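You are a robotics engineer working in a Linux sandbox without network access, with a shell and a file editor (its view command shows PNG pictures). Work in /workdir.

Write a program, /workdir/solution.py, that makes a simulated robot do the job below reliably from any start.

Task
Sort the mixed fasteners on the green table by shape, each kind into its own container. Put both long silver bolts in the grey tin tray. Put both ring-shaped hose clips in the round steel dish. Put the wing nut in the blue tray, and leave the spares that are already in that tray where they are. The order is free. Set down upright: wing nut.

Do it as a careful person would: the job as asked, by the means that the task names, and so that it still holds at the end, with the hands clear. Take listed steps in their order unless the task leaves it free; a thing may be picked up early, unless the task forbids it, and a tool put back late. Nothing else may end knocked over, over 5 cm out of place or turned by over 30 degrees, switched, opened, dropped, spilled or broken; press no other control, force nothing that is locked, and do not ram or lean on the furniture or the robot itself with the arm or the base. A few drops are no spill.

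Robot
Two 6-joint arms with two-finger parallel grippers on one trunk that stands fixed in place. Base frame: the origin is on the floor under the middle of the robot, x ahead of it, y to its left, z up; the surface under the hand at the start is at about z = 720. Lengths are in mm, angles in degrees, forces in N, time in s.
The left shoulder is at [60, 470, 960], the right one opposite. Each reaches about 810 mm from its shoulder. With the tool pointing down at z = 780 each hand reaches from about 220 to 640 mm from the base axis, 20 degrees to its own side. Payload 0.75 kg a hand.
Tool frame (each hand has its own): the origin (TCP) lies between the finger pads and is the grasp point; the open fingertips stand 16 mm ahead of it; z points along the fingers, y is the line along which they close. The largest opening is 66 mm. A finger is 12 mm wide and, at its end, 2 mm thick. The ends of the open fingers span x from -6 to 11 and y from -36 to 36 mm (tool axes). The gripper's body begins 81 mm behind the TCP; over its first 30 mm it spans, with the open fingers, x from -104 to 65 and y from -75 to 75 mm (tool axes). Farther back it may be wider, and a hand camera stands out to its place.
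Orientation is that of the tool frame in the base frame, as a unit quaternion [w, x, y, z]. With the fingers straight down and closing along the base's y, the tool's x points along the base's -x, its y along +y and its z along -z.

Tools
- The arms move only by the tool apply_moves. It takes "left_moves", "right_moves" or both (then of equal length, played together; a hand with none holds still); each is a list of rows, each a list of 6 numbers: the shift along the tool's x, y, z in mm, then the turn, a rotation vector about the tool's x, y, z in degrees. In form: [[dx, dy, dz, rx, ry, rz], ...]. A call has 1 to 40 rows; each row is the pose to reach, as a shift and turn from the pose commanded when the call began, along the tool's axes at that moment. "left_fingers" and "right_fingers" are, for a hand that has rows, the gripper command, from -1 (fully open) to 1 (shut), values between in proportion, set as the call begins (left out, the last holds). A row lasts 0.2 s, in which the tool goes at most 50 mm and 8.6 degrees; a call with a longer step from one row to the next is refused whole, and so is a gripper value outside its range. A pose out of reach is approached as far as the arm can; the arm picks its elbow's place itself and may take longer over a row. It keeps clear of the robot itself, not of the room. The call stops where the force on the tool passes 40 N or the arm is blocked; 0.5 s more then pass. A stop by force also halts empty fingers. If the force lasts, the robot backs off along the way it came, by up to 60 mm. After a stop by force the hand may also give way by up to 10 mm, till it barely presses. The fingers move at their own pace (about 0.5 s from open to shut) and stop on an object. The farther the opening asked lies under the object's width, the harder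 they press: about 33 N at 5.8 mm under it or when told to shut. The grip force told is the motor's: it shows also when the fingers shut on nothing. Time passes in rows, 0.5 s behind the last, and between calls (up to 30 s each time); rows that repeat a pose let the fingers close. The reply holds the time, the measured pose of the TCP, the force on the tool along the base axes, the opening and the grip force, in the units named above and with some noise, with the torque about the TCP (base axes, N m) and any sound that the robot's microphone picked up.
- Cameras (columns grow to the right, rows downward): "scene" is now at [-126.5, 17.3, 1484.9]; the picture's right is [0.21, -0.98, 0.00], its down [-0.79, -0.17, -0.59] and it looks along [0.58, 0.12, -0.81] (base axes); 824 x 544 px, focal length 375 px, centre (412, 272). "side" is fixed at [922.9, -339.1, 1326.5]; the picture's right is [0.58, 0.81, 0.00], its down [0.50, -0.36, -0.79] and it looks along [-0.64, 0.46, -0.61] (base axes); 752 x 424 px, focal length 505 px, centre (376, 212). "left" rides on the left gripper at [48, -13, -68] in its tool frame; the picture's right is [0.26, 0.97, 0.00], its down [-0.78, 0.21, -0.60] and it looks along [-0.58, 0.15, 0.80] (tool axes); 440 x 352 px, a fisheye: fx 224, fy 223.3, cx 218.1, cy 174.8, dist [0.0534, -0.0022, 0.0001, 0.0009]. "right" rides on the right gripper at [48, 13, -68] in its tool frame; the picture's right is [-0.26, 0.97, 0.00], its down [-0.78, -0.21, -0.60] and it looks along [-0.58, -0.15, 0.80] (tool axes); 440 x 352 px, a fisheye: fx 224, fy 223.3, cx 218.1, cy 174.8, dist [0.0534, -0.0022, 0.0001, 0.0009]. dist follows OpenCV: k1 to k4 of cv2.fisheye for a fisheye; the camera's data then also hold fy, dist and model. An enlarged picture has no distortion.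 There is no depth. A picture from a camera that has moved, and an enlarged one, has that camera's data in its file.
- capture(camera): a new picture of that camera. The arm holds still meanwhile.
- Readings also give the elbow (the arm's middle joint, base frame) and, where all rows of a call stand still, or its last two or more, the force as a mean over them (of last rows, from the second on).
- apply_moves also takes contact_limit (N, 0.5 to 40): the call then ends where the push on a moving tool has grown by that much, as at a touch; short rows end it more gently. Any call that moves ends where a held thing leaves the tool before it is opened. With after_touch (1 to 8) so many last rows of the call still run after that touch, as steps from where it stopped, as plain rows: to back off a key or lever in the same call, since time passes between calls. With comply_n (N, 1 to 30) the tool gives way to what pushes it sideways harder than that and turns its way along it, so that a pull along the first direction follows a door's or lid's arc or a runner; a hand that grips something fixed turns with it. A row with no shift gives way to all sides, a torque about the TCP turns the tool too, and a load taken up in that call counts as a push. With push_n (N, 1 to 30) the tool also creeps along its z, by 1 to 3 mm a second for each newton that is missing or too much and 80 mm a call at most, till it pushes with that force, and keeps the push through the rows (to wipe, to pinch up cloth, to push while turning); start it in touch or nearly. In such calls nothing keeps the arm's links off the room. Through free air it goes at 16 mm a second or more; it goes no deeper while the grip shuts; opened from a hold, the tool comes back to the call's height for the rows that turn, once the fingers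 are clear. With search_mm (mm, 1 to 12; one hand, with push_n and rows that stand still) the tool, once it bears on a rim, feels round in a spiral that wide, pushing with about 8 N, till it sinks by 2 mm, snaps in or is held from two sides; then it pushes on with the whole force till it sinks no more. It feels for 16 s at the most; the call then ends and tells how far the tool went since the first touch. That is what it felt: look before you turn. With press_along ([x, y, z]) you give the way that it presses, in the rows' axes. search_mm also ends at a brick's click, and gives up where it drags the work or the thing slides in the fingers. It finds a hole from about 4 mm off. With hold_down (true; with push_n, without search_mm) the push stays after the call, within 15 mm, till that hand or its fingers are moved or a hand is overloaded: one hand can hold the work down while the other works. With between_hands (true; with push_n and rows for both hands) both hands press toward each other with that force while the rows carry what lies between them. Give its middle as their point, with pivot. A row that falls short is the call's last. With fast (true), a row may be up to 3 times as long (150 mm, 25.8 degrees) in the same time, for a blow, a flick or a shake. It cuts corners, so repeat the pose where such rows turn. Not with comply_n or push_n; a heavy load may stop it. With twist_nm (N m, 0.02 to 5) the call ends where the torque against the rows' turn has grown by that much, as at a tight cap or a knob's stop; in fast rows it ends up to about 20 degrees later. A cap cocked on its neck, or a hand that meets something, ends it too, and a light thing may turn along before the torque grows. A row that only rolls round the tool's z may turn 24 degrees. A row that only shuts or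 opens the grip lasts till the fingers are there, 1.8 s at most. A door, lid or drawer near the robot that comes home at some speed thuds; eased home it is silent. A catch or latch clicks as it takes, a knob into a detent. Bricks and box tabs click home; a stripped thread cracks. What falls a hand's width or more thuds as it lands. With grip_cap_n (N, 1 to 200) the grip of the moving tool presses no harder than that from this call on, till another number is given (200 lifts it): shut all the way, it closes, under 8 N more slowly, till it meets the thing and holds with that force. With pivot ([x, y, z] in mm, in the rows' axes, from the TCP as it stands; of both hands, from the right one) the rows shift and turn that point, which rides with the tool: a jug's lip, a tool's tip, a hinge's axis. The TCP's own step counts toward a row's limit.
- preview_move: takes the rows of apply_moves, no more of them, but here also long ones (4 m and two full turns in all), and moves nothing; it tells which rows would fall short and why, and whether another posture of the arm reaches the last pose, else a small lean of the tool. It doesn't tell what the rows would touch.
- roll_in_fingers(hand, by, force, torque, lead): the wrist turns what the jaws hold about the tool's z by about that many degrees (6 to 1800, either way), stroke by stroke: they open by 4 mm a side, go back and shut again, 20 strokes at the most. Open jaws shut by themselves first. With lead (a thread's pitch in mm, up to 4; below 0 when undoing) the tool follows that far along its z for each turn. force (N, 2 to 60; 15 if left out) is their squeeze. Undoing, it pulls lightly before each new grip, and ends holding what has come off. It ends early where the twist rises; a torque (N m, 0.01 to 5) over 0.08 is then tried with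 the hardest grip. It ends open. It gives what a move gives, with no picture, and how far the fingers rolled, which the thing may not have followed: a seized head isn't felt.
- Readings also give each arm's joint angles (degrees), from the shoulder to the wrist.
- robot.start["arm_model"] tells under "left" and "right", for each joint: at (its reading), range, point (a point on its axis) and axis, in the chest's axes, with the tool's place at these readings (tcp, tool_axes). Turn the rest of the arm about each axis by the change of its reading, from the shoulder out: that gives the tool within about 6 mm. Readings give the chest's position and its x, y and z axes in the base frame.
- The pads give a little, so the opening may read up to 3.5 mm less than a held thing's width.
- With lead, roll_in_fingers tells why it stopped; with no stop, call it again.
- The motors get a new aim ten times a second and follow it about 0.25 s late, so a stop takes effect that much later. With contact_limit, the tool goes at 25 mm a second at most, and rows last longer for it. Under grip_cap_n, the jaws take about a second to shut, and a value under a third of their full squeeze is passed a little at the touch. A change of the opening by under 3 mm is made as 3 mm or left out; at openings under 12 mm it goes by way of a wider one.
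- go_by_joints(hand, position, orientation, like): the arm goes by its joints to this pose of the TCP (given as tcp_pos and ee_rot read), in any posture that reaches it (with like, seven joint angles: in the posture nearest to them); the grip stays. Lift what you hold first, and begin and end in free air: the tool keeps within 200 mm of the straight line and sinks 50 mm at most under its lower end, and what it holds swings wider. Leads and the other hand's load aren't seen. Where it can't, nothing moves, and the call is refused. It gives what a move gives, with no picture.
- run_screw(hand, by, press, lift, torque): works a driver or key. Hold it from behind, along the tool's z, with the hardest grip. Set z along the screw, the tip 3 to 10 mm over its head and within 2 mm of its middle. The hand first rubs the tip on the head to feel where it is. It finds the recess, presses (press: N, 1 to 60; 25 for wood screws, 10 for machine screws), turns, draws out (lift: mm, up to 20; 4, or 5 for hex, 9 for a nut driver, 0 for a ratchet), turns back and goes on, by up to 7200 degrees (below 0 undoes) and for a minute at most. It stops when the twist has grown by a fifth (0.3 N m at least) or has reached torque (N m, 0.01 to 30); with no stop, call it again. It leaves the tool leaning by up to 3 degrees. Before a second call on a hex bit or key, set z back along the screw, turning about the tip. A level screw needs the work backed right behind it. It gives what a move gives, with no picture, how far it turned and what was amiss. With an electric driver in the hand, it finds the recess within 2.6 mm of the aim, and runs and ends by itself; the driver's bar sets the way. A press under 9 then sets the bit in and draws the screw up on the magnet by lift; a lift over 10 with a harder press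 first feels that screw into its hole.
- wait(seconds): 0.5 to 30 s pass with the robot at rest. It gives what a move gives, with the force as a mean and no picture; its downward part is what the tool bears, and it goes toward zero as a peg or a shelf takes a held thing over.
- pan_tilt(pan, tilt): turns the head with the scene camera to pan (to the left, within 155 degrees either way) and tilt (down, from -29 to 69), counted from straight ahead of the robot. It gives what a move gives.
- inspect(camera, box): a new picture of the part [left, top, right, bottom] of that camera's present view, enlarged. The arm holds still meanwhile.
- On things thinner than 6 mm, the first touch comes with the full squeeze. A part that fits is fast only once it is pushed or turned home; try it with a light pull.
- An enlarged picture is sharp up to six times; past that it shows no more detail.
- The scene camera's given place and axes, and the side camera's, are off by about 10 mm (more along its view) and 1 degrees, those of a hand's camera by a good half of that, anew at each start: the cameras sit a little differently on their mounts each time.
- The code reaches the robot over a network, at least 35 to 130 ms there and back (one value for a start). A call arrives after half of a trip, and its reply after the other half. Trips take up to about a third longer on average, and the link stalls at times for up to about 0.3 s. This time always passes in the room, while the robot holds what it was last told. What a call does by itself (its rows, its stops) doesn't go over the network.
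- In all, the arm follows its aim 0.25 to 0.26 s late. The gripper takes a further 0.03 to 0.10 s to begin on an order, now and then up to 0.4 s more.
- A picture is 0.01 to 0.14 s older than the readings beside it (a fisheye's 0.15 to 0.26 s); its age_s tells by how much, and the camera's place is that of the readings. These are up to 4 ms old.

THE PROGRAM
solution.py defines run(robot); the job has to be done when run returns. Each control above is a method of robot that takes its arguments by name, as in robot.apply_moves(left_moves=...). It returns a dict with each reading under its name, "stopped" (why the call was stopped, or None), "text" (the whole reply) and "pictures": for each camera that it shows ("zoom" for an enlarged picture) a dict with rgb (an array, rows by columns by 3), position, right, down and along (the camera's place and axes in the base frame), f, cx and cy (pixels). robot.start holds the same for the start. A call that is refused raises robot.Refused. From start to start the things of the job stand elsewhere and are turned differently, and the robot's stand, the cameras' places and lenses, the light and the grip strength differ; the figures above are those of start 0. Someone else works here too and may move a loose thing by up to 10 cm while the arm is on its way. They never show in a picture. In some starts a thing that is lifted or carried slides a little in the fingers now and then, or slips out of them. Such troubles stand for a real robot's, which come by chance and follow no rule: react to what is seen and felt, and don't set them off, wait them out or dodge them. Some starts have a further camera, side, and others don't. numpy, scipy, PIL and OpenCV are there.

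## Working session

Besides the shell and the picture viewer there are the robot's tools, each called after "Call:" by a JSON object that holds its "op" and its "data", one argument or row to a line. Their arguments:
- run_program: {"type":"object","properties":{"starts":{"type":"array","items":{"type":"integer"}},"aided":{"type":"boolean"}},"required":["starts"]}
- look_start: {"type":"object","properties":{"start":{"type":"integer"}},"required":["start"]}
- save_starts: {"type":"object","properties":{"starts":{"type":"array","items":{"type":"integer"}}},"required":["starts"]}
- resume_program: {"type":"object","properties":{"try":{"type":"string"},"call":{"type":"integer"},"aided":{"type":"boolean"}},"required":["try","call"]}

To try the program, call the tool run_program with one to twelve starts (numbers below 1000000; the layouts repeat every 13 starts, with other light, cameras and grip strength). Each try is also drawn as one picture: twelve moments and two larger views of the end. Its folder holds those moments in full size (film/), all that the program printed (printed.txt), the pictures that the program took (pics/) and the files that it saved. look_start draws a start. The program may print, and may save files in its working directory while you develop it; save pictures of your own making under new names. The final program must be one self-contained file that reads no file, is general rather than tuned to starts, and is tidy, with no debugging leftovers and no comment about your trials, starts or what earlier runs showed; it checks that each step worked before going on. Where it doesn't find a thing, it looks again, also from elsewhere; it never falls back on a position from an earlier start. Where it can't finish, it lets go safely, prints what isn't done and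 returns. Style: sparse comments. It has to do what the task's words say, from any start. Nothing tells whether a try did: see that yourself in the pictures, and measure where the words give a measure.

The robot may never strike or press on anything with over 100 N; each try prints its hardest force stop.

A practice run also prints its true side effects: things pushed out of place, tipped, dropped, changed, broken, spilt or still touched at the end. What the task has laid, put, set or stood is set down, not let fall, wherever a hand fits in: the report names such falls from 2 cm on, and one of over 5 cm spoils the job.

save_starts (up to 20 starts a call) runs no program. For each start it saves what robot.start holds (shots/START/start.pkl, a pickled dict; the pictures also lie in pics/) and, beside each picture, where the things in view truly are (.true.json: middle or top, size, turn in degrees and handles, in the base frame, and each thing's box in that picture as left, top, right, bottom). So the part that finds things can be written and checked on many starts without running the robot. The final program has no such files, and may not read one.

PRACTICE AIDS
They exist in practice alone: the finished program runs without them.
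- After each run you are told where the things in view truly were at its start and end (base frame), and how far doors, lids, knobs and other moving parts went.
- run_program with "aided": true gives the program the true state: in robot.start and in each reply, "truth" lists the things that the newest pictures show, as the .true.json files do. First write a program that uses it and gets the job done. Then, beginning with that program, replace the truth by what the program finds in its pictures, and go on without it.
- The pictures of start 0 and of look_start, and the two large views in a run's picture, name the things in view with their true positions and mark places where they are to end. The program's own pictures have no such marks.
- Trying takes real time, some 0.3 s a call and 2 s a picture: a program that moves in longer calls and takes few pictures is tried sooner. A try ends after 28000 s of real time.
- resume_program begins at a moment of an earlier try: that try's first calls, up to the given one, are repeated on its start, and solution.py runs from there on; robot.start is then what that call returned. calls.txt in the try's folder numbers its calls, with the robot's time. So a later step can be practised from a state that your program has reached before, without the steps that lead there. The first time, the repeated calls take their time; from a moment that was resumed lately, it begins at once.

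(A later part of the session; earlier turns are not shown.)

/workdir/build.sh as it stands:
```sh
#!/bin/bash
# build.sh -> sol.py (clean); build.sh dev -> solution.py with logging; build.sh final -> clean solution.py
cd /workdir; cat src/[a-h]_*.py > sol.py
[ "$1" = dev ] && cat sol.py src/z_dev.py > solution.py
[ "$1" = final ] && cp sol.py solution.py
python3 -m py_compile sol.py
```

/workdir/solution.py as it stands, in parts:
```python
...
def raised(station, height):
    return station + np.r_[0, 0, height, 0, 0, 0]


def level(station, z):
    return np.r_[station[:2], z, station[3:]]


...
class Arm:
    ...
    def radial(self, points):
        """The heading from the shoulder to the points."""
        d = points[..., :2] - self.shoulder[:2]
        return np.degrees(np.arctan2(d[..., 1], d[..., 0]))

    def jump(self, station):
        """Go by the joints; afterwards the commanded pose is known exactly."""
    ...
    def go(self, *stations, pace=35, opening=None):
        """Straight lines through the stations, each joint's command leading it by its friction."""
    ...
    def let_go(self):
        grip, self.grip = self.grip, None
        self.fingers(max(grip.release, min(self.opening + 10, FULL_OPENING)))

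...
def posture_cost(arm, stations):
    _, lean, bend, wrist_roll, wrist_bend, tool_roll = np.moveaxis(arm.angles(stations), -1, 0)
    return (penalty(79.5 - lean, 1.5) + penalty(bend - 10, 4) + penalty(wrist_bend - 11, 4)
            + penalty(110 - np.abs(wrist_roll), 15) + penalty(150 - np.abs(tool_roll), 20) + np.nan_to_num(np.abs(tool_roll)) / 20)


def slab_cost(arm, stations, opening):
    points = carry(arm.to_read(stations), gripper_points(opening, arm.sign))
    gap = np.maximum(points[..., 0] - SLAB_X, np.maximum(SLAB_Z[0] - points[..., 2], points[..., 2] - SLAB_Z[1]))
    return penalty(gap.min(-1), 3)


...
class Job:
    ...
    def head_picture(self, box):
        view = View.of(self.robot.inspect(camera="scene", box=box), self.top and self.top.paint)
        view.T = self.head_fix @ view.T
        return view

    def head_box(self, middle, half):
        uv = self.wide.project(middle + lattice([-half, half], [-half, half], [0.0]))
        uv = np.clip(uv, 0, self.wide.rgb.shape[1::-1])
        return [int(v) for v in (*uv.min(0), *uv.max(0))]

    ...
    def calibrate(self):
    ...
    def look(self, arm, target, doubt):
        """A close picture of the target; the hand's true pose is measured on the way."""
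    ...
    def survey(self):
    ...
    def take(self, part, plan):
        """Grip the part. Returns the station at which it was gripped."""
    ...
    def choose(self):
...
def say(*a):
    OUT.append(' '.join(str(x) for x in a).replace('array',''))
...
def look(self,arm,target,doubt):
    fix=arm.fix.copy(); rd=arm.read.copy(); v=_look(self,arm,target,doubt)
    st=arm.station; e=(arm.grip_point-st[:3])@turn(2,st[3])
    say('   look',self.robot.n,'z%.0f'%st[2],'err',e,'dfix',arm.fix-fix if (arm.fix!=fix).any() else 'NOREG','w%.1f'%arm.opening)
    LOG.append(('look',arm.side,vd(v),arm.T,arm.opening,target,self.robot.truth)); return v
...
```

```bash
cd /workdir && for r in 28 31; do grep -E "plan|spot|in work" -A1 runs/014_start$r/dev.txt | grep -v look | cut -c1-200; done
```

```text
 plan wing nut left 20 [328.  50.   8.   3.  18.   0.] [579. 149.  10. -10.  18.   0.]
--
spot [ 280.  -160.    20.   -30.7   20.   -42. ]
Traceback (most recent call last):
--
  File "solution.py", line 1435, in work
    arm.go(level(g,70)); arm.go(np.r_[spot[:2],70,spot[3:5],0]); arm.go(level(spot,70)); arm.go(spot); arm.let_go(); arm.go(raised(spot,60))
                         ~~~~~~^^^^^^^^^^^^^^^^^^^^^^^^^^^^^^^^
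 plan wing nut left 25 [ 342.  -27.    9. -131.   24.    0.] [550.  67.  11. -40.  24.   0.]
--
spot [420.  -90.   20.  -97.3  20.   42. ]
Traceback (most recent call last):
--
  File "solution.py", line 1435, in work
    arm.go(level(g,70)); arm.go(np.r_[spot[:2],70,spot[3:5],0]); arm.go(level(spot,70)); arm.go(spot); arm.let_go(); arm.go(raised(spot,60))
                         ~~~~~~^^^^^^^^^^^^^^^^^^^^^^^^^^^^^^^^
```

```bash
cd /workdir && cat > src/y_exp2.py <<'EOF'

def work(self):
    self.calibrate()
    for k in range(3):
      try:
        self.survey()
        self.loose=[p for p in self.loose if p.kind=='wing nut']
        part,plan=self.choose(); arm=plan.arm
        g=self.take(part,plan); break
      except Trouble: pass
    arm.go(level(g,40))
    S=np.array([np.r_[g[:2],30,g[3]+d,t,sd] for sd in (50,-50,42,-42,34,-34) for t in (g[4],0) for d in (0,30,-30,60,-60)])
    c=posture_cost(arm,S)+slab_cost(arm,S,30)-abs(S[:,5])*3
    spot=S[c.argmin()]; say('spot',spot,c.min())
    arm.go(np.r_[g[:2],40,spot[3:5],0]); arm.go(level(spot,40),spot); arm.let_go(); arm.go(raised(spot,60))
    self.survey()
    self.head_picture(self.head_box(spot[:3]*(1,1,0),60))
    nut=[t for t in self.robot.truth if t['name']=='wing nut']; say('nut',nut)
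    at=np.r_[nut[0]['centre'][:2],0]
    for az,tilt in ((-70,0),(0,0),(70,0),(20,40),(0,-25)):
        st=np.r_[at[:2],62,arm.radial(at)+az,tilt,0]
        if not np.isfinite(posture_cost(arm,st[None])+slab_cost(arm,st[None],60))[0]: continue
        arm.jump(level(st,130)); arm.go(st,opening=58); self.look(arm,at,24)
        arm.go(level(st,36)); self.look(arm,at,8); arm.go(level(st,130))
Job.work=work
EOF
./build.sh dev; cat src/y_exp2.py >> solution.py
```

```text
(no output)
```

Call:
{"op": "run_program", "data": {
  "starts": [33],
  "aided": true
}}

```text
start 33: the program ran to its end; ended at 85 s after 72 calls; force stops 0; side effects: stock wing nut tipped; picture: runs/015_start33/film.png
truly, at the start (base frame, mm): bolt middle [255.0, -123.0, 729.0], turned -86.0 degrees; tin scrap tray middle [399.0, -158.0, 731.0], turned -55.0 degrees; bolt middle [292.0, -42.0, 729.0], turned -107.0 degrees; hose clip middle [271.0, 66.0, 726.0], turned -10.0 degrees; steel parts dish middle [368.0, 367.0, 741.0], turned -140.0 degrees; hose clip middle [390.0, 116.0, 726.0], turned -179.0 degrees; wing nut middle [396.0, 174.0, 730.0], turned 125.0 degrees; blue spares tray middle [635.0, 113.0, 731.0], turned -122.0 degrees; spark plug middle [532.0, -68.0, 728.0], turned 160.0 degrees; clear glass fuse middle [515.0, -190.0, 723.0], turned 110.0 degrees; blown glass fuse middle [545.0, -150.0, 723.0], turned 55.0 degrees; black test probe middle [575.0, 385.0, 725.0], turned -180.0 degrees; copper wire reel middle [603.0, -47.0, 744.0], turned 100.0 degrees; multimeter dial middle [568.0, 485.0, 751.0], turned to -0.0 degrees (shut -48.0, open 48.0); insulating tape middle [595.0, -165.0, 729.0], turned 90.0 degrees; pink multimeter middle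 [565.0, 485.0, 738.0], turned 90.0 degrees
truly, at the end (base frame, mm): bolt middle [255.0, -123.0, 729.0], turned -86.0 degrees; tin scrap tray middle [399.0, -158.0, 731.0], turned -55.0 degrees; bolt middle [292.0, -42.0, 729.0], turned -107.0 degrees; hose clip middle [271.0, 66.0, 726.0], turned -10.0 degrees; steel parts dish middle [368.0, 367.0, 741.0], turned -140.0 degrees; hose clip middle [342.0, 63.0, 726.0], turned -170.0 degrees; wing nut middle [368.0, 165.0, 725.0], turned 131.0 degrees; blue spares tray middle [635.0, 113.0, 731.0], turned -122.0 degrees; spare fibre washer middle [580.0, 85.0, 722.0], turned -92.0 degrees; spare fibre washer middle [615.0, 137.0, 722.0], turned -130.0 degrees; spark plug middle [532.0, -68.0, 728.0], turned 160.0 degrees; yellow spare coil middle [659.0, 100.0, 733.0], turned -128.0 degrees; copper wire reel middle [603.0, -47.0, 744.0], turned 100.0 degrees; blue spare coil middle [688.0, 145.0, 733.0], turned -114.0 degrees; black test probe middle [575.0, 385.0, 725.0], turned -180.0 degrees; blown glass fuse middle [545.0, -150.0, 723.0], turned 55.0 degrees
truly, parts that move: multimeter dial turns from -48 (shut) to 48 (open) degrees: -0 at the start, -0 to -0 on the way, -0 at the end
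```

```bash
cd /workdir && cat build.sh && wc -l src/*.py && cat src/a_head.py src/b_view.py
```

```text
#!/bin/bash
# build.sh -> sol.py (clean); build.sh dev -> solution.py with logging; build.sh final -> clean solution.py
cd /workdir; cat src/[a-h]_*.py > sol.py
[ "$1" = dev ] && cat sol.py src/z_dev.py > solution.py
[ "$1" = final ] && cp sol.py solution.py
python3 -m py_compile sol.py
   91 src/a_head.py
  218 src/b_view.py
  238 src/c_things.py
  254 src/d_arm.py
  286 src/e_plan.py
  272 src/f_job.py
   62 src/x_base.py
   80 src/x_vis.py
   35 src/y_exp1.py
   25 src/y_exp2.py
   59 src/z_dev.py
 1620 total
"""Sort bolts, hose clips and a wing nut into their containers.

The head camera maps the table from above. Every hand picture is matched to the table's
texture in that map, which tells where the hand truly is. The map's frame is the base frame
with the table top at z = 0. Lengths are in mm, angles in degrees.
"""
from copy import copy
from dataclasses import dataclass, replace
from functools import cached_property

import cv2
import numpy as np
from scipy import ndimage
from scipy.optimize import least_squares
from scipy.spatial.transform import Rotation

TABLE_Z = 720.0
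MAP_LOW = np.array([150.0, -480.0])
MAP_SIZE = np.array([660.0, 960.0])
MAP_RES = 0.6
UP = np.array([0.0, 0.0, 1.0])


class Trouble(Exception):
    """A step did not work; look again and plan anew."""


# ---------------------------------------------------------------- geometry

def turn(axis, angle):
    """Rotation matrices about the x (0), y (1) or z (2) axis."""
    a = np.radians(np.asarray(angle, float))
    i, j = (axis + 1) % 3, (axis + 2) % 3
    R = np.zeros(a.shape + (3, 3))
    R[..., axis, axis] = 1
    R[..., i, i] = R[..., j, j] = np.cos(a)
    R[..., j, i] = np.sin(a)
    R[..., i, j] = -np.sin(a)
    return R


def pose(R, p):
    T = np.zeros(np.broadcast_shapes(np.shape(R)[:-2], np.shape(p)[:-1]) + (4, 4))
    T[..., :3, :3], T[..., :3, 3], T[..., 3, 3] = R, p, 1
    return T


def carry(T, points):
    """Points (n, 3) moved by one pose or by a stack of poses."""
    return points @ np.swapaxes(T[..., :3, :3], -1, -2) + T[..., None, :3, 3]


def nudged(T, change):
    """T shifted by change[:3] and turned about its own origin by the rotation vector change[3:]."""
    R = Rotation.from_rotvec(change[3:], degrees=True).as_matrix()
    return pose(R @ T[..., :3, :3], T[..., :3, 3] + change[:3])


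def difference(T, base):
    """The change for which nudged(base, change) is T."""
    R = Rotation.from_matrix(T[:3, :3] @ base[:3, :3].T)
    return np.r_[T[:3, 3] - base[:3, 3], R.as_rotvec(degrees=True)]


def wrap(angle, period=360):
    return (angle + period / 2) % period - period / 2


def heading(angle):
    a = np.radians(angle)
    return np.stack([np.cos(a), np.sin(a), np.zeros_like(a)], -1)


def lattice(*axes):
    return np.stack(np.meshgrid(*axes, indexing="ij"), -1).reshape(-1, len(axes))


def plane(low, size, res, z):
    """A level grid of points: rows run along x, columns along y."""
    x, y = (low[k] + res * np.arange(int(size[k] / res), dtype=np.float32) for k in (0, 1))
    return np.stack(np.broadcast_arrays(x[:, None], y[None], np.float32(z)), -1)


def blur(image, sigma):
    return cv2.GaussianBlur(image.astype(np.float32), (0, 0), sigma)


def disc(radius):
    r = np.arange(-int(radius), int(radius) + 1)
    return (np.hypot(r[:, None], r) <= radius).astype(np.uint8)


# ---------------------------------------------------------------- pictures

class View:
    """A picture, its lens, and its camera's pose in the map's frame."""

    def __init__(self, rgb, T, f, centre, dist=None, paint=None):
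        self.rgb, self.T, self.dist = rgb, T, dist
        self.f, self.centre = np.asarray(f, float), np.asarray(centre, float) - 0.5
        self.paint = self.table_paint() if paint is None else paint
        self.hidden = rgb.max(2) == 0

    @classmethod
    def of(cls, reply, paint=None):
        pic = next(iter(reply["pictures"].values()))
        R = Rotation.from_matrix(np.c_[pic["right"], pic["down"], pic["along"]]).as_matrix()
        dist = pic["dist"] if pic.get("model") == "fisheye" else None
        return cls(pic["rgb"], pose(R, pic["position"] - TABLE_Z * UP),
                   (pic["f"], pic.get("fy", pic["f"])), (pic["cx"], pic["cy"]), dist, paint)

    @property
    def eye(self):
        return self.T[:3, 3]

    def project(self, points):
        d = (points - self.eye.astype(points.dtype)) @ self.T[:3, :3].astype(points.dtype)
        if self.dist is None:
            scale = 1 / np.maximum(d[..., 2], 1e-3)
        else:
            r = np.maximum(np.hypot(d[..., 0], d[..., 1]), 1e-6)
            a = np.arctan2(r, d[..., 2])
            scale = a * np.polyval([*self.dist[::-1], 1], a * a) / r
        return (self.centre + self.f * d[..., :2] * scale[..., None]).astype(np.float32)

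    def sample(self, image, points, outside=0):
        """The image's values where the points appear."""
        uv = np.clip(self.project(points), -9, 9999).reshape(-1, 2)
        count = len(uv)
        uv = np.pad(uv, ((0, 1024 - count % 1024), (0, 0))).reshape(-1, 1024, 2)
        values = cv2.remap(image.astype(np.float32, copy=False), uv, None, cv2.INTER_LINEAR,
                           borderValue=(outside,) * 4)
        return values.reshape((-1,) + image.shape[2:])[:count].reshape(points.shape[:-1] + image.shape[2:])

    def cover(self, points, margin=0):
        """The pixels that the points' hull covers."""
        mask = np.zeros(self.hidden.shape, np.uint8)
        cv2.fillConvexPoly(mask, cv2.convexHull(np.clip(self.project(points), -5000, 5000).astype(np.int32)), 1)
        return cv2.dilate(mask, disc(margin)) > 0

    def hide(self, hulls):
        for points in hulls:
            self.hidden |= self.cover(points, 2)

    @cached_property
    def log(self):
        return np.log(blur(self.rgb, 0.8) + 4)

    def table_paint(self):
        """How green and how blue the table's paint looks to this camera."""
        r, g, b = self.log[::3, ::3].reshape(-1, 3).T
        green = g - (r + b) / 2
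        painted = (green > 0.09) & (green < 0.35) & (g > 3.6)
        if painted.sum() < 200:
            return 0.17, -0.07
        return float(np.median(green[painted])), float(np.median((b - g)[painted]))

    @cached_property
    def green(self):
        """0 on neutral things, 1 on the table."""
        return self.log @ np.float32([-0.5, 1, -0.5]) / self.paint[0]

    @cached_property
    def blue(self):
        """About 0 on the table and on metal, 0.3 on the blue tray."""
        return self.log[..., 2] - self.log[..., 1] - self.paint[1]

    @cached_property
    def shine(self):
        """High on the upward faces of metal parts."""
        grey = -np.abs(np.minimum(self.green, 1.4) + 0.3)
        warm = np.clip(self.log[..., 0] - self.log[..., 2], -0.6, 0.4)
        return 0.34 * grey + 0.3 * warm + 0.4 * self.log[..., 1]

    @cached_property
    def light(self):
        """Brightness against the table's."""
        painted = self.green > 0.6
        level = float(np.median(self.log[..., 1][painted])) if painted.sum() > 500 else 4.8
        return np.exp(self.log[..., 1] - level)

    @cached_property
    def table(self):
        green, blue = blur(self.green, 1.2), blur(self.blue, 1.2)
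        return (green > 0.36) & (green < 2.0) & (np.abs(blue) < 0.12) & (self.light > 0.4) & ~self.hidden

    @cached_property
    def washers(self):
        """The flat red spares in the blue tray."""
        return cv2.dilate(np.uint8((self.green < -1.6) & (self.blue > 0)), disc(3)) > 0

    @cached_property
    def ground(self):
        """What lies about level with the table: its paint, and the blue tray's floor."""
        return self.table | ((np.abs(blur(self.blue, 1.2) - 0.34) < 0.15) | self.washers) & ~self.hidden


def stitch(tiles):
    """Pictures taken from one place, joined into one that looks straight down."""
    grid = plane(MAP_LOW, MAP_SIZE, MAP_RES, 0)
    total, weight = np.zeros(grid.shape, np.float32), np.zeros(grid.shape[:2], np.float32)
    for tile in tiles:
        inside = np.pad(np.ones(np.subtract(tile.rgb.shape[:2], 6), np.uint8), 3)
        w = tile.sample(cv2.distanceTransform(inside, cv2.DIST_L2, 3) ** 2, grid)
        total += tile.sample(tile.rgb, grid) * w[..., None]
        weight += w
    eye = tiles[0].eye
    R = np.array([[0, 1, 0], [1, 0, 0], [0, 0, -1.0]])
    return View(total / np.maximum(weight, 1e-6)[..., None], pose(R, eye), (eye[2] / MAP_RES,) * 2,
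                (eye[:2] - MAP_LOW)[::-1] / MAP_RES + 0.5)


def table_texture(view, low, size, res, reach=np.inf):
    """The paint's fine pattern seen from above, at even contrast, and where it is seen."""
    grid = plane(low, size, res, 0)
    seen = view.sample(view.ground, grid) > 0.99
    seen &= np.linalg.norm(grid[..., :2] - view.eye[:2], axis=-1) < reach
    seen = cv2.erode(seen.astype(np.uint8), disc(2)).astype(np.float32)
    log = view.sample(view.log, grid)
    layers = np.dstack([log[..., 1], log[..., 1] - log[..., 0]]) * seen[..., None]

    def smooth(image, sigma):
        return blur(image, sigma) / (blur(seen, sigma)[..., None] + 1e-4)

    detail = (smooth(layers, 0.9) - smooth(layers, 4.5)) * seen[..., None]
    power = smooth(detail ** 2, 9).sum(2, keepdims=True)
    return detail / np.sqrt(power + 0.005 ** 2), seen


class TableMap:
    """The table's texture, against which a hand camera's pose is measured."""

    def __init__(self):
        self.levels = {}

    def draw(self, top):
        self.levels = {res: table_texture(top, MAP_LOW, MAP_SIZE, res)[0] for res in (MAP_RES, 2 * MAP_RES)}

    def match(self, view, res, half, search):
        """Table points as the view has them, and where the map has the same patches."""
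        full = self.levels[res]
        reach = max(1.8 * view.eye[2], 190)
        first = np.clip((view.eye[:2] - reach - MAP_LOW) // res, 0, np.subtract(full.shape[:2], 60)).astype(int)
        count = np.minimum(int(2 * reach / res), full.shape[:2] - first)
        low = MAP_LOW + first * res
        texture, seen = table_texture(view, low, (count + 0.5) * res, res, reach)
        s = int(search / res)
        full = cv2.copyMakeBorder(full, s, s, s, s, cv2.BORDER_CONSTANT)[first[0]:, first[1]:]
        pairs = []
        for i, j in lattice(range(half, count[0] - half, half), range(half, count[1] - half, half)):
            window = np.s_[i - half:i + half + 1, j - half:j + half + 1]
            if not seen[i, j] or seen[window].mean() < 0.65:
                continue
            around = full[i - half:i + half + 2 * s + 1, j - half:j + half + 2 * s + 1]
            fit = cv2.matchTemplate(around, texture[window], cv2.TM_CCORR) / (2 * half + 1) ** 2
            a, b = np.unravel_index(fit.argmax(), fit.shape)
            if 0 < a < 2 * s and 0 < b < 2 * s and fit[a, b] > 0.2:
                shift = np.array([a + summit(fit[a - 1:a + 2, b]), b + summit(fit[a, b - 1:b + 2])]) - s
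                pairs.append([(i, j), (i, j) + shift])
        return low + res * np.reshape(pairs, (-1, 2, 2)).transpose(1, 0, 2)

    def locate(self, view, doubt):
        """Correct the view's pose. Returns the matched rays and map points, or None."""
        guess = view.T
        for res, half, search in ((2 * MAP_RES, 16, doubt), (MAP_RES, 20, 6), (MAP_RES, 20, 3)):
            here, there = self.match(view, res, half, search)
            good = cv2.findHomography(here, there, cv2.RANSAC, 2.5 * res)[1] if len(here) >= 8 else None
            if good is None or good.sum() < (7 if search == doubt else 20):
                view.T = guess
                return None
            good = good.ravel() > 0
            rays = (np.c_[here[good], np.zeros(good.sum())] - view.eye) @ view.T[:3, :3]
            there = there[good]

            def misfit(change):
                return np.r_[(on_table(nudged(guess, change), rays) - there).ravel(),
                             change * [0.02, 0.02, 0.02, 0.3, 0.3, 0.3]]

            fit = least_squares(misfit, difference(view.T, guess), loss="soft_l1", f_scale=res / 2)
            view.T = nudged(guess, fit.x)
        if np.median(np.abs(fit.fun)) > 0.7 or np.abs(fit.x[3:]).max() > 10:
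            view.T = guess
            return None
        return rays, there


def summit(three):
    """Offset of the peak of a parabola through three values."""
    a, b, c = three
    return 0.5 * (a - c) / np.minimum(a - 2 * b + c, -1e-9)


def on_table(T, rays, z=0):
    d = rays @ T[:3, :3].T
    return T[:2, 3] + d[..., :2] * (z - T[2, 3]) / d[..., 2:]


def head_tilt(top, sightings):
    """The turn of the head camera that makes its map agree best with the hand pictures."""
    head_rays = [(np.c_[there, np.zeros(len(there))] - top.eye) @ top.T[:3, :3] for _, _, there in sightings]

    def misfit(x):
        head = nudged(top.T, np.r_[0, 0, 0, x[:2], 0])
        parts = [on_table(nudged(T, change), rays) - on_table(head, seen)
                 for (T, rays, _), seen, change in zip(sightings, head_rays, x[2:].reshape(-1, 6))]
        return np.r_[np.concatenate(parts).ravel(), 0.5 * x[:2]]

    return least_squares(misfit, np.zeros(2 + 6 * len(sightings)), loss="soft_l1", f_scale=0.3).x[:2]
```

```bash
cd /workdir && cat src/c_things.py
```

```text
# ---------------------------------------------------------------- things

@dataclass
class Thing:
    kind: str
    at: np.ndarray  # the middle of its underside
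    yaw: float
    score: float = 1.0

    @property
    def T(self):
        return pose(turn(2, self.yaw), self.at)

    def local(self, points):
        return (points - self.at) @ turn(2, self.yaw)


# length, width and height of the rim; the dish is round
CONTAINERS = {"tin tray": (130, 90, 22), "steel dish": (150, 150, 42), "blue tray": (170, 120, 22)}
FLOOR_Z = {"tin tray": 2.0, "steel dish": 14.0, "blue tray": 2.0}
HOME = {"bolt": "tin tray", "hose clip": "steel dish", "wing nut": "blue tray"}
COUNT = {"bolt": 2, "hose clip": 2, "wing nut": 1}


def depth_inside(container, points):
    """How far inside the container's rim the points lie, seen from above."""
    length, width, _ = CONTAINERS[container.kind]
    x, y = np.moveaxis(np.abs(container.local(points)[..., :2]), -1, 0)
    if container.kind == "steel dish":
        return length / 2 - np.hypot(x, y)
    return np.minimum(length / 2 - x, width / 2 - y)


def rim_outline(kind):
    """Points on the rim's outer edge, and their outward directions."""
    length, width, height = CONTAINERS[kind]
    if kind == "steel dish":
        normals = heading(np.arange(0, 360, 4.0))
        return normals * length / 2 + height * UP, normals
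    points, normals = [], []
    for angle, out, along in ((0, length, width), (90, width, length), (180, length, width), (270, width, length)):
        for s in np.arange(4 - along / 2, along / 2 - 3, 4.0):
            points.append(heading(angle) * out / 2 + heading(angle + 90) * s + height * UP)
            normals.append(heading(angle))
    return np.array(points), np.array(normals)


def fit_rim(view, container, scaled=False):
    """The container fitted to the edges near its rim, and its size against the expected one."""
    outline, normals = rim_outline(container.kind)
    outside = blur(np.clip(view.green, -0.2, 0.8), 0.8)
    if container.kind == "blue tray":
        outside = blur(-3 * np.clip(view.blue, 0, 0.3), 0.8)
        facing = ((container.local(view.eye) - outline) * normals).sum(1) > 0
        outline[facing, 2] = 0
    x = np.array([*container.at[:2], container.yaw, 1.0])

    def placed(x):
        return carry(pose(turn(2, x[2]), np.r_[x[:2], 0]), outline * [x[3], x[3], 1])

    for span in (9, 4, 2.5):
        steps = np.arange(-span - 0.75, span + 0.8, 0.25)
        points, across = placed(x), normals @ turn(2, x[2]).T
        line = points[:, None] + across[:, None] * steps[:, None]
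        profile = view.sample(outside, line)
        rise = profile[:, 6:] - profile[:, :-6]
        visible = view.sample(view.hidden, line, 1).max(1) < 0.5
        edges = points + across * steps[3:-3][rise.argmax(1), None]
        sharp = visible & (rise.max(1) > 0.1)
        if sharp.sum() < 12:
            return replace(container, score=0.0), 1.0
        start = x.copy()

        def misfit(x):
            gap = ((placed(x) - edges) * across).sum(1)
            return np.r_[gap[sharp], (x[:3] - start[:3]) * 0.05, (x[3] - 1) * (1 if scaled else 1e4)]

        fit = least_squares(misfit, x, loss="cauchy", f_scale=span / 6, x_scale=[1, 1, 1, 0.01])
        x = fit.x
    score = (np.abs(fit.fun[:-4]) < 1.2).sum() / max(visible.sum(), 40)
    return Thing(container.kind, np.r_[x[:2], 0], x[2], score), x[3]


def find_container(view, kind, scaled=False):
    length, width, height = CONTAINERS[kind]
    res = 3.0
    grid = plane(MAP_LOW, MAP_SIZE, res, height)
    if kind == "blue tray":
        area = np.minimum(view.sample(view.blue > 0.15, grid), view.sample(view.blue > 0.15, grid - height * UP))
    else:
        area = view.sample((np.abs(view.green + 0.3) < 0.66) & (np.abs(view.blue) < 0.2) & (view.light > 0.25), grid)
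    patch = plane((-120, -120), (243, 243), res, 0)
    best = None
    for yaw in [0] if kind == "steel dish" else range(0, 180, 5):
        depth = depth_inside(Thing(kind, np.zeros(3), yaw), patch)
        inner, border, band = depth > 0, (depth > 0) & (depth < 9), (depth < 0) & (depth > -9)
        kernel = 0.5 * inner / inner.sum() + 0.5 * border / border.sum() - band / band.sum()
        fit = cv2.filter2D(area, -1, kernel.astype(np.float32), borderType=cv2.BORDER_CONSTANT)
        cell = np.unravel_index(fit.argmax(), fit.shape)
        if best is None or fit[cell] > best.score:
            best = Thing(kind, np.r_[grid[cell][:2], 0], yaw, fit[cell])
    container, scale = fit_rim(view, best, scaled)
    return (container, scale) if best.score > 0.4 and container.score > 0.3 else (None, 1.0)


@dataclass
class Shape:
    """How a part looks, and the room that it takes."""
    ridges: np.ndarray  # bright lines; rows of point, direction, distance to either side, weight
    anchor: np.ndarray  # a place amid bright metal
    discs: np.ndarray  # upright cylinders; rows of x, y, radius, height
    period: float = 360
    contrast: float = 0.3


def ridge(points, direction, gap, weight=1):
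    return np.c_[points, np.broadcast_to(direction, points.shape), np.tile((gap, weight), (len(points), 1))]


def ring(radius, z, angles, gap):
    angles = np.asarray(angles, float)
    return ridge(heading(angles) * radius + z * UP, heading(angles + 90), gap)


SHAPES = {
    "bolt": Shape(
        np.vstack([ridge(lattice(np.linspace(-19, 19, 7), [-2.2, 2.2], [9.5]), (1, 0, 0), 9.5),
                   ridge(lattice([-25.5, 25.5], [-2.2, 0, 2.2], [12]), (1, 0, 0), 15),
                   ridge(lattice([-38, -34, 34, 38], [0], [10.5]), (1, 0, 0), 8, weight=-1.5)]),
        np.array([0, 0, 9.5]),
        np.array([(-24, 0, 10, 18), (24, 0, 10, 18), *[(x, 0, 6, 14) for x in range(-12, 13, 6)]]),
        period=180, contrast=0.35),
    "hose clip": Shape(
        np.vstack([ring(20.6, 11, np.arange(35, 330, 14.5), 2.0),
                   ridge(lattice([24.8], [-6, -3, 0, 3, 6], [11]), (0, 1, 0), 7)]),
        np.array([24.8, 0, 11]),
        np.array([(0, 0, 21.5, 12), (24, -8, 7, 12), (24, 0, 6, 12), (24, 8, 7, 12)]), contrast=0.18),
    "wing nut": Shape(
        np.vstack([ring(5.2, 10, [45, 75, 105, 135, -45, -75, -105, -135], 3.8),
                   ridge(np.linspace((9.5, 0, 14), (17, 0, 18), 4), (0.88, 0, 0.47), 3.2),
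                   ridge(np.linspace((-9.5, 0, 14), (-17, 0, 18), 4), (-0.88, 0, 0.47), 3.2)]),
        np.array([0, 0, 10.0]),
        np.array([(0, 0, 8, 12), (-14, 0, 5, 19), (14, 0, 5, 19)]), period=180),
}


def ridge_score(view, shape, places, yaws, bright):
    """How well the shape shows at each of the places (n, 3) with each of the yaws."""
    R = turn(2, yaws).astype(np.float32)
    ridges = shape.ridges.astype(np.float32)
    offsets, along = (np.swapaxes(R @ ridges[:, k:k + 3].T, 1, 2) for k in (0, 3))
    across = np.cross(along, (places.mean(0) - view.eye).astype(np.float32))
    across *= ridges[:, 6:7] / (np.linalg.norm(across, axis=-1, keepdims=True) + 1e-6)
    points = places.astype(np.float32)[:, None, None] + offsets
    sides = np.maximum(view.sample(view.shine, points + across, 9), view.sample(view.shine, points - across, 9))
    rise = (view.sample(bright, points) - sides) / shape.contrast
    weight = ridges[:, 7]
    return np.tanh(1.5 * np.maximum(rise, np.where(weight > 0, -0.15, 0))) @ weight / (weight > 0).sum()


def refine_part(view, part, first_step=1.0):
    shape = SHAPES[part.kind]
    at, yaw = part.at, part.yaw
    for step in first_step * np.array([1, 1, 0.5, 0.25]):
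        places = at + lattice(*[np.arange(-2, 3) * step] * 2, [0])
        yaws = yaw + np.arange(-2, 3) * step * 3
        score = ridge_score(view, shape, places, yaws, view.shine)
        weight = np.exp((score - score.max()) / 0.01)
        at, yaw = np.average(places, 0, weight.sum(1)), np.average(yaws, 0, weight.sum(0))
    part = Thing(part.kind, at, wrap(yaw), float(score.max()))
    painted = np.median(view.sample(view.green, carry(part.T, shape.ridges[:, :3])))
    part.score -= max(painted - 0.7, 0) + max(0.75 - bare_around(view, part), 0)
    if part.kind == "bolt":
        part.score -= 2 * max(unevenness(view, part) - 0.15, 0)
    return part


def hull_of(part, margin=0.0):
    """Points round the part's bottom (first half) and top."""
    rim = heading(np.arange(0, 360, 30.0))
    return carry(part.T, np.vstack([(x, y, z * height) + rim * (radius + margin)
                                    for z in (0, 1) for x, y, radius, height in SHAPES[part.kind].discs]))


def bare_around(view, part):
    """The share of the part's surroundings that is bare table."""
    around = hull_of(part, 8)
    hidden = view.sample(view.hidden, around, 1).reshape(2, -1).max(0) > 0.5
    bare = view.sample(view.table, around).reshape(2, -1).max(0)
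    return float(bare[~hidden].mean()) if not hidden.all() else 0.0


def unevenness(view, bolt):
    """How much the brightness changes along a bolt's shank; a spark plug is black and white."""
    points = carry(bolt.T, lattice(np.arange(-17.5, 18), np.arange(-3, 3.5), [9.5])).reshape(6, -1, 3)
    seen = view.sample(view.hidden, points, 1).max(1) < 0.5
    return float(np.std(np.log(view.sample(view.light, points, 1).mean(1)[seen]))) if seen.any() else 1.0


def find_parts(view, kind, low, size, z=0.0, most=8):
    """The best matches for a kind of part that lies at height z within a rectangle."""
    shape = SHAPES[kind]
    res = 2.0
    grid = plane(low, size, res / 2, z + shape.anchor[2])
    shine = blur(view.sample(view.shine, grid), 0.8)
    metal = cv2.morphologyEx(shine, cv2.MORPH_TOPHAT, disc(11)) * (view.sample(view.light, grid) > 0.6)
    metal = cv2.dilate(metal, disc(5 if kind == "wing nut" else 1))[::2, ::2]
    anchors = grid[::2, ::2][metal > 0.25]
    if not len(anchors):
        return []
    pixels = view.f[0] / np.linalg.norm(anchors.mean(0) - view.eye)
    bright = cv2.dilate(view.shine, disc(max(1.0 * pixels, 1)))
    yaws = np.arange(0, shape.period, 8.0)
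    about_anchor = replace(shape, ridges=shape.ridges - np.r_[shape.anchor, np.zeros(5)])
    tiles = (anchors[:, :2] // 50) @ [100, 1]
    found = []
    for tile in np.unique(tiles):
        places = anchors[tiles == tile]
        score = ridge_score(view, about_anchor, places, yaws, bright)
        found += [(row.max(), place, yaws[row.argmax()]) for row, place in zip(score, places)]
    parts, tried = [], []
    for score, place, yaw in sorted(found, key=lambda f: -f[0]):
        if len(tried) == 3 * most or score < 0.35:
            break
        if all(np.linalg.norm(place - other) > 5 for other in tried):
            tried.append(place)
            parts.append(refine_part(view, Thing(kind, place - turn(2, yaw) @ shape.anchor, yaw)))
    return distinct(parts)[:most]


def distinct(parts, apart=22):
    kept = []
    for part in sorted(parts, key=lambda p: -p.score):
        if all(np.linalg.norm((part.at - other.at)[:2]) > apart for other in kept):
            kept.append(part)
    return kept
```

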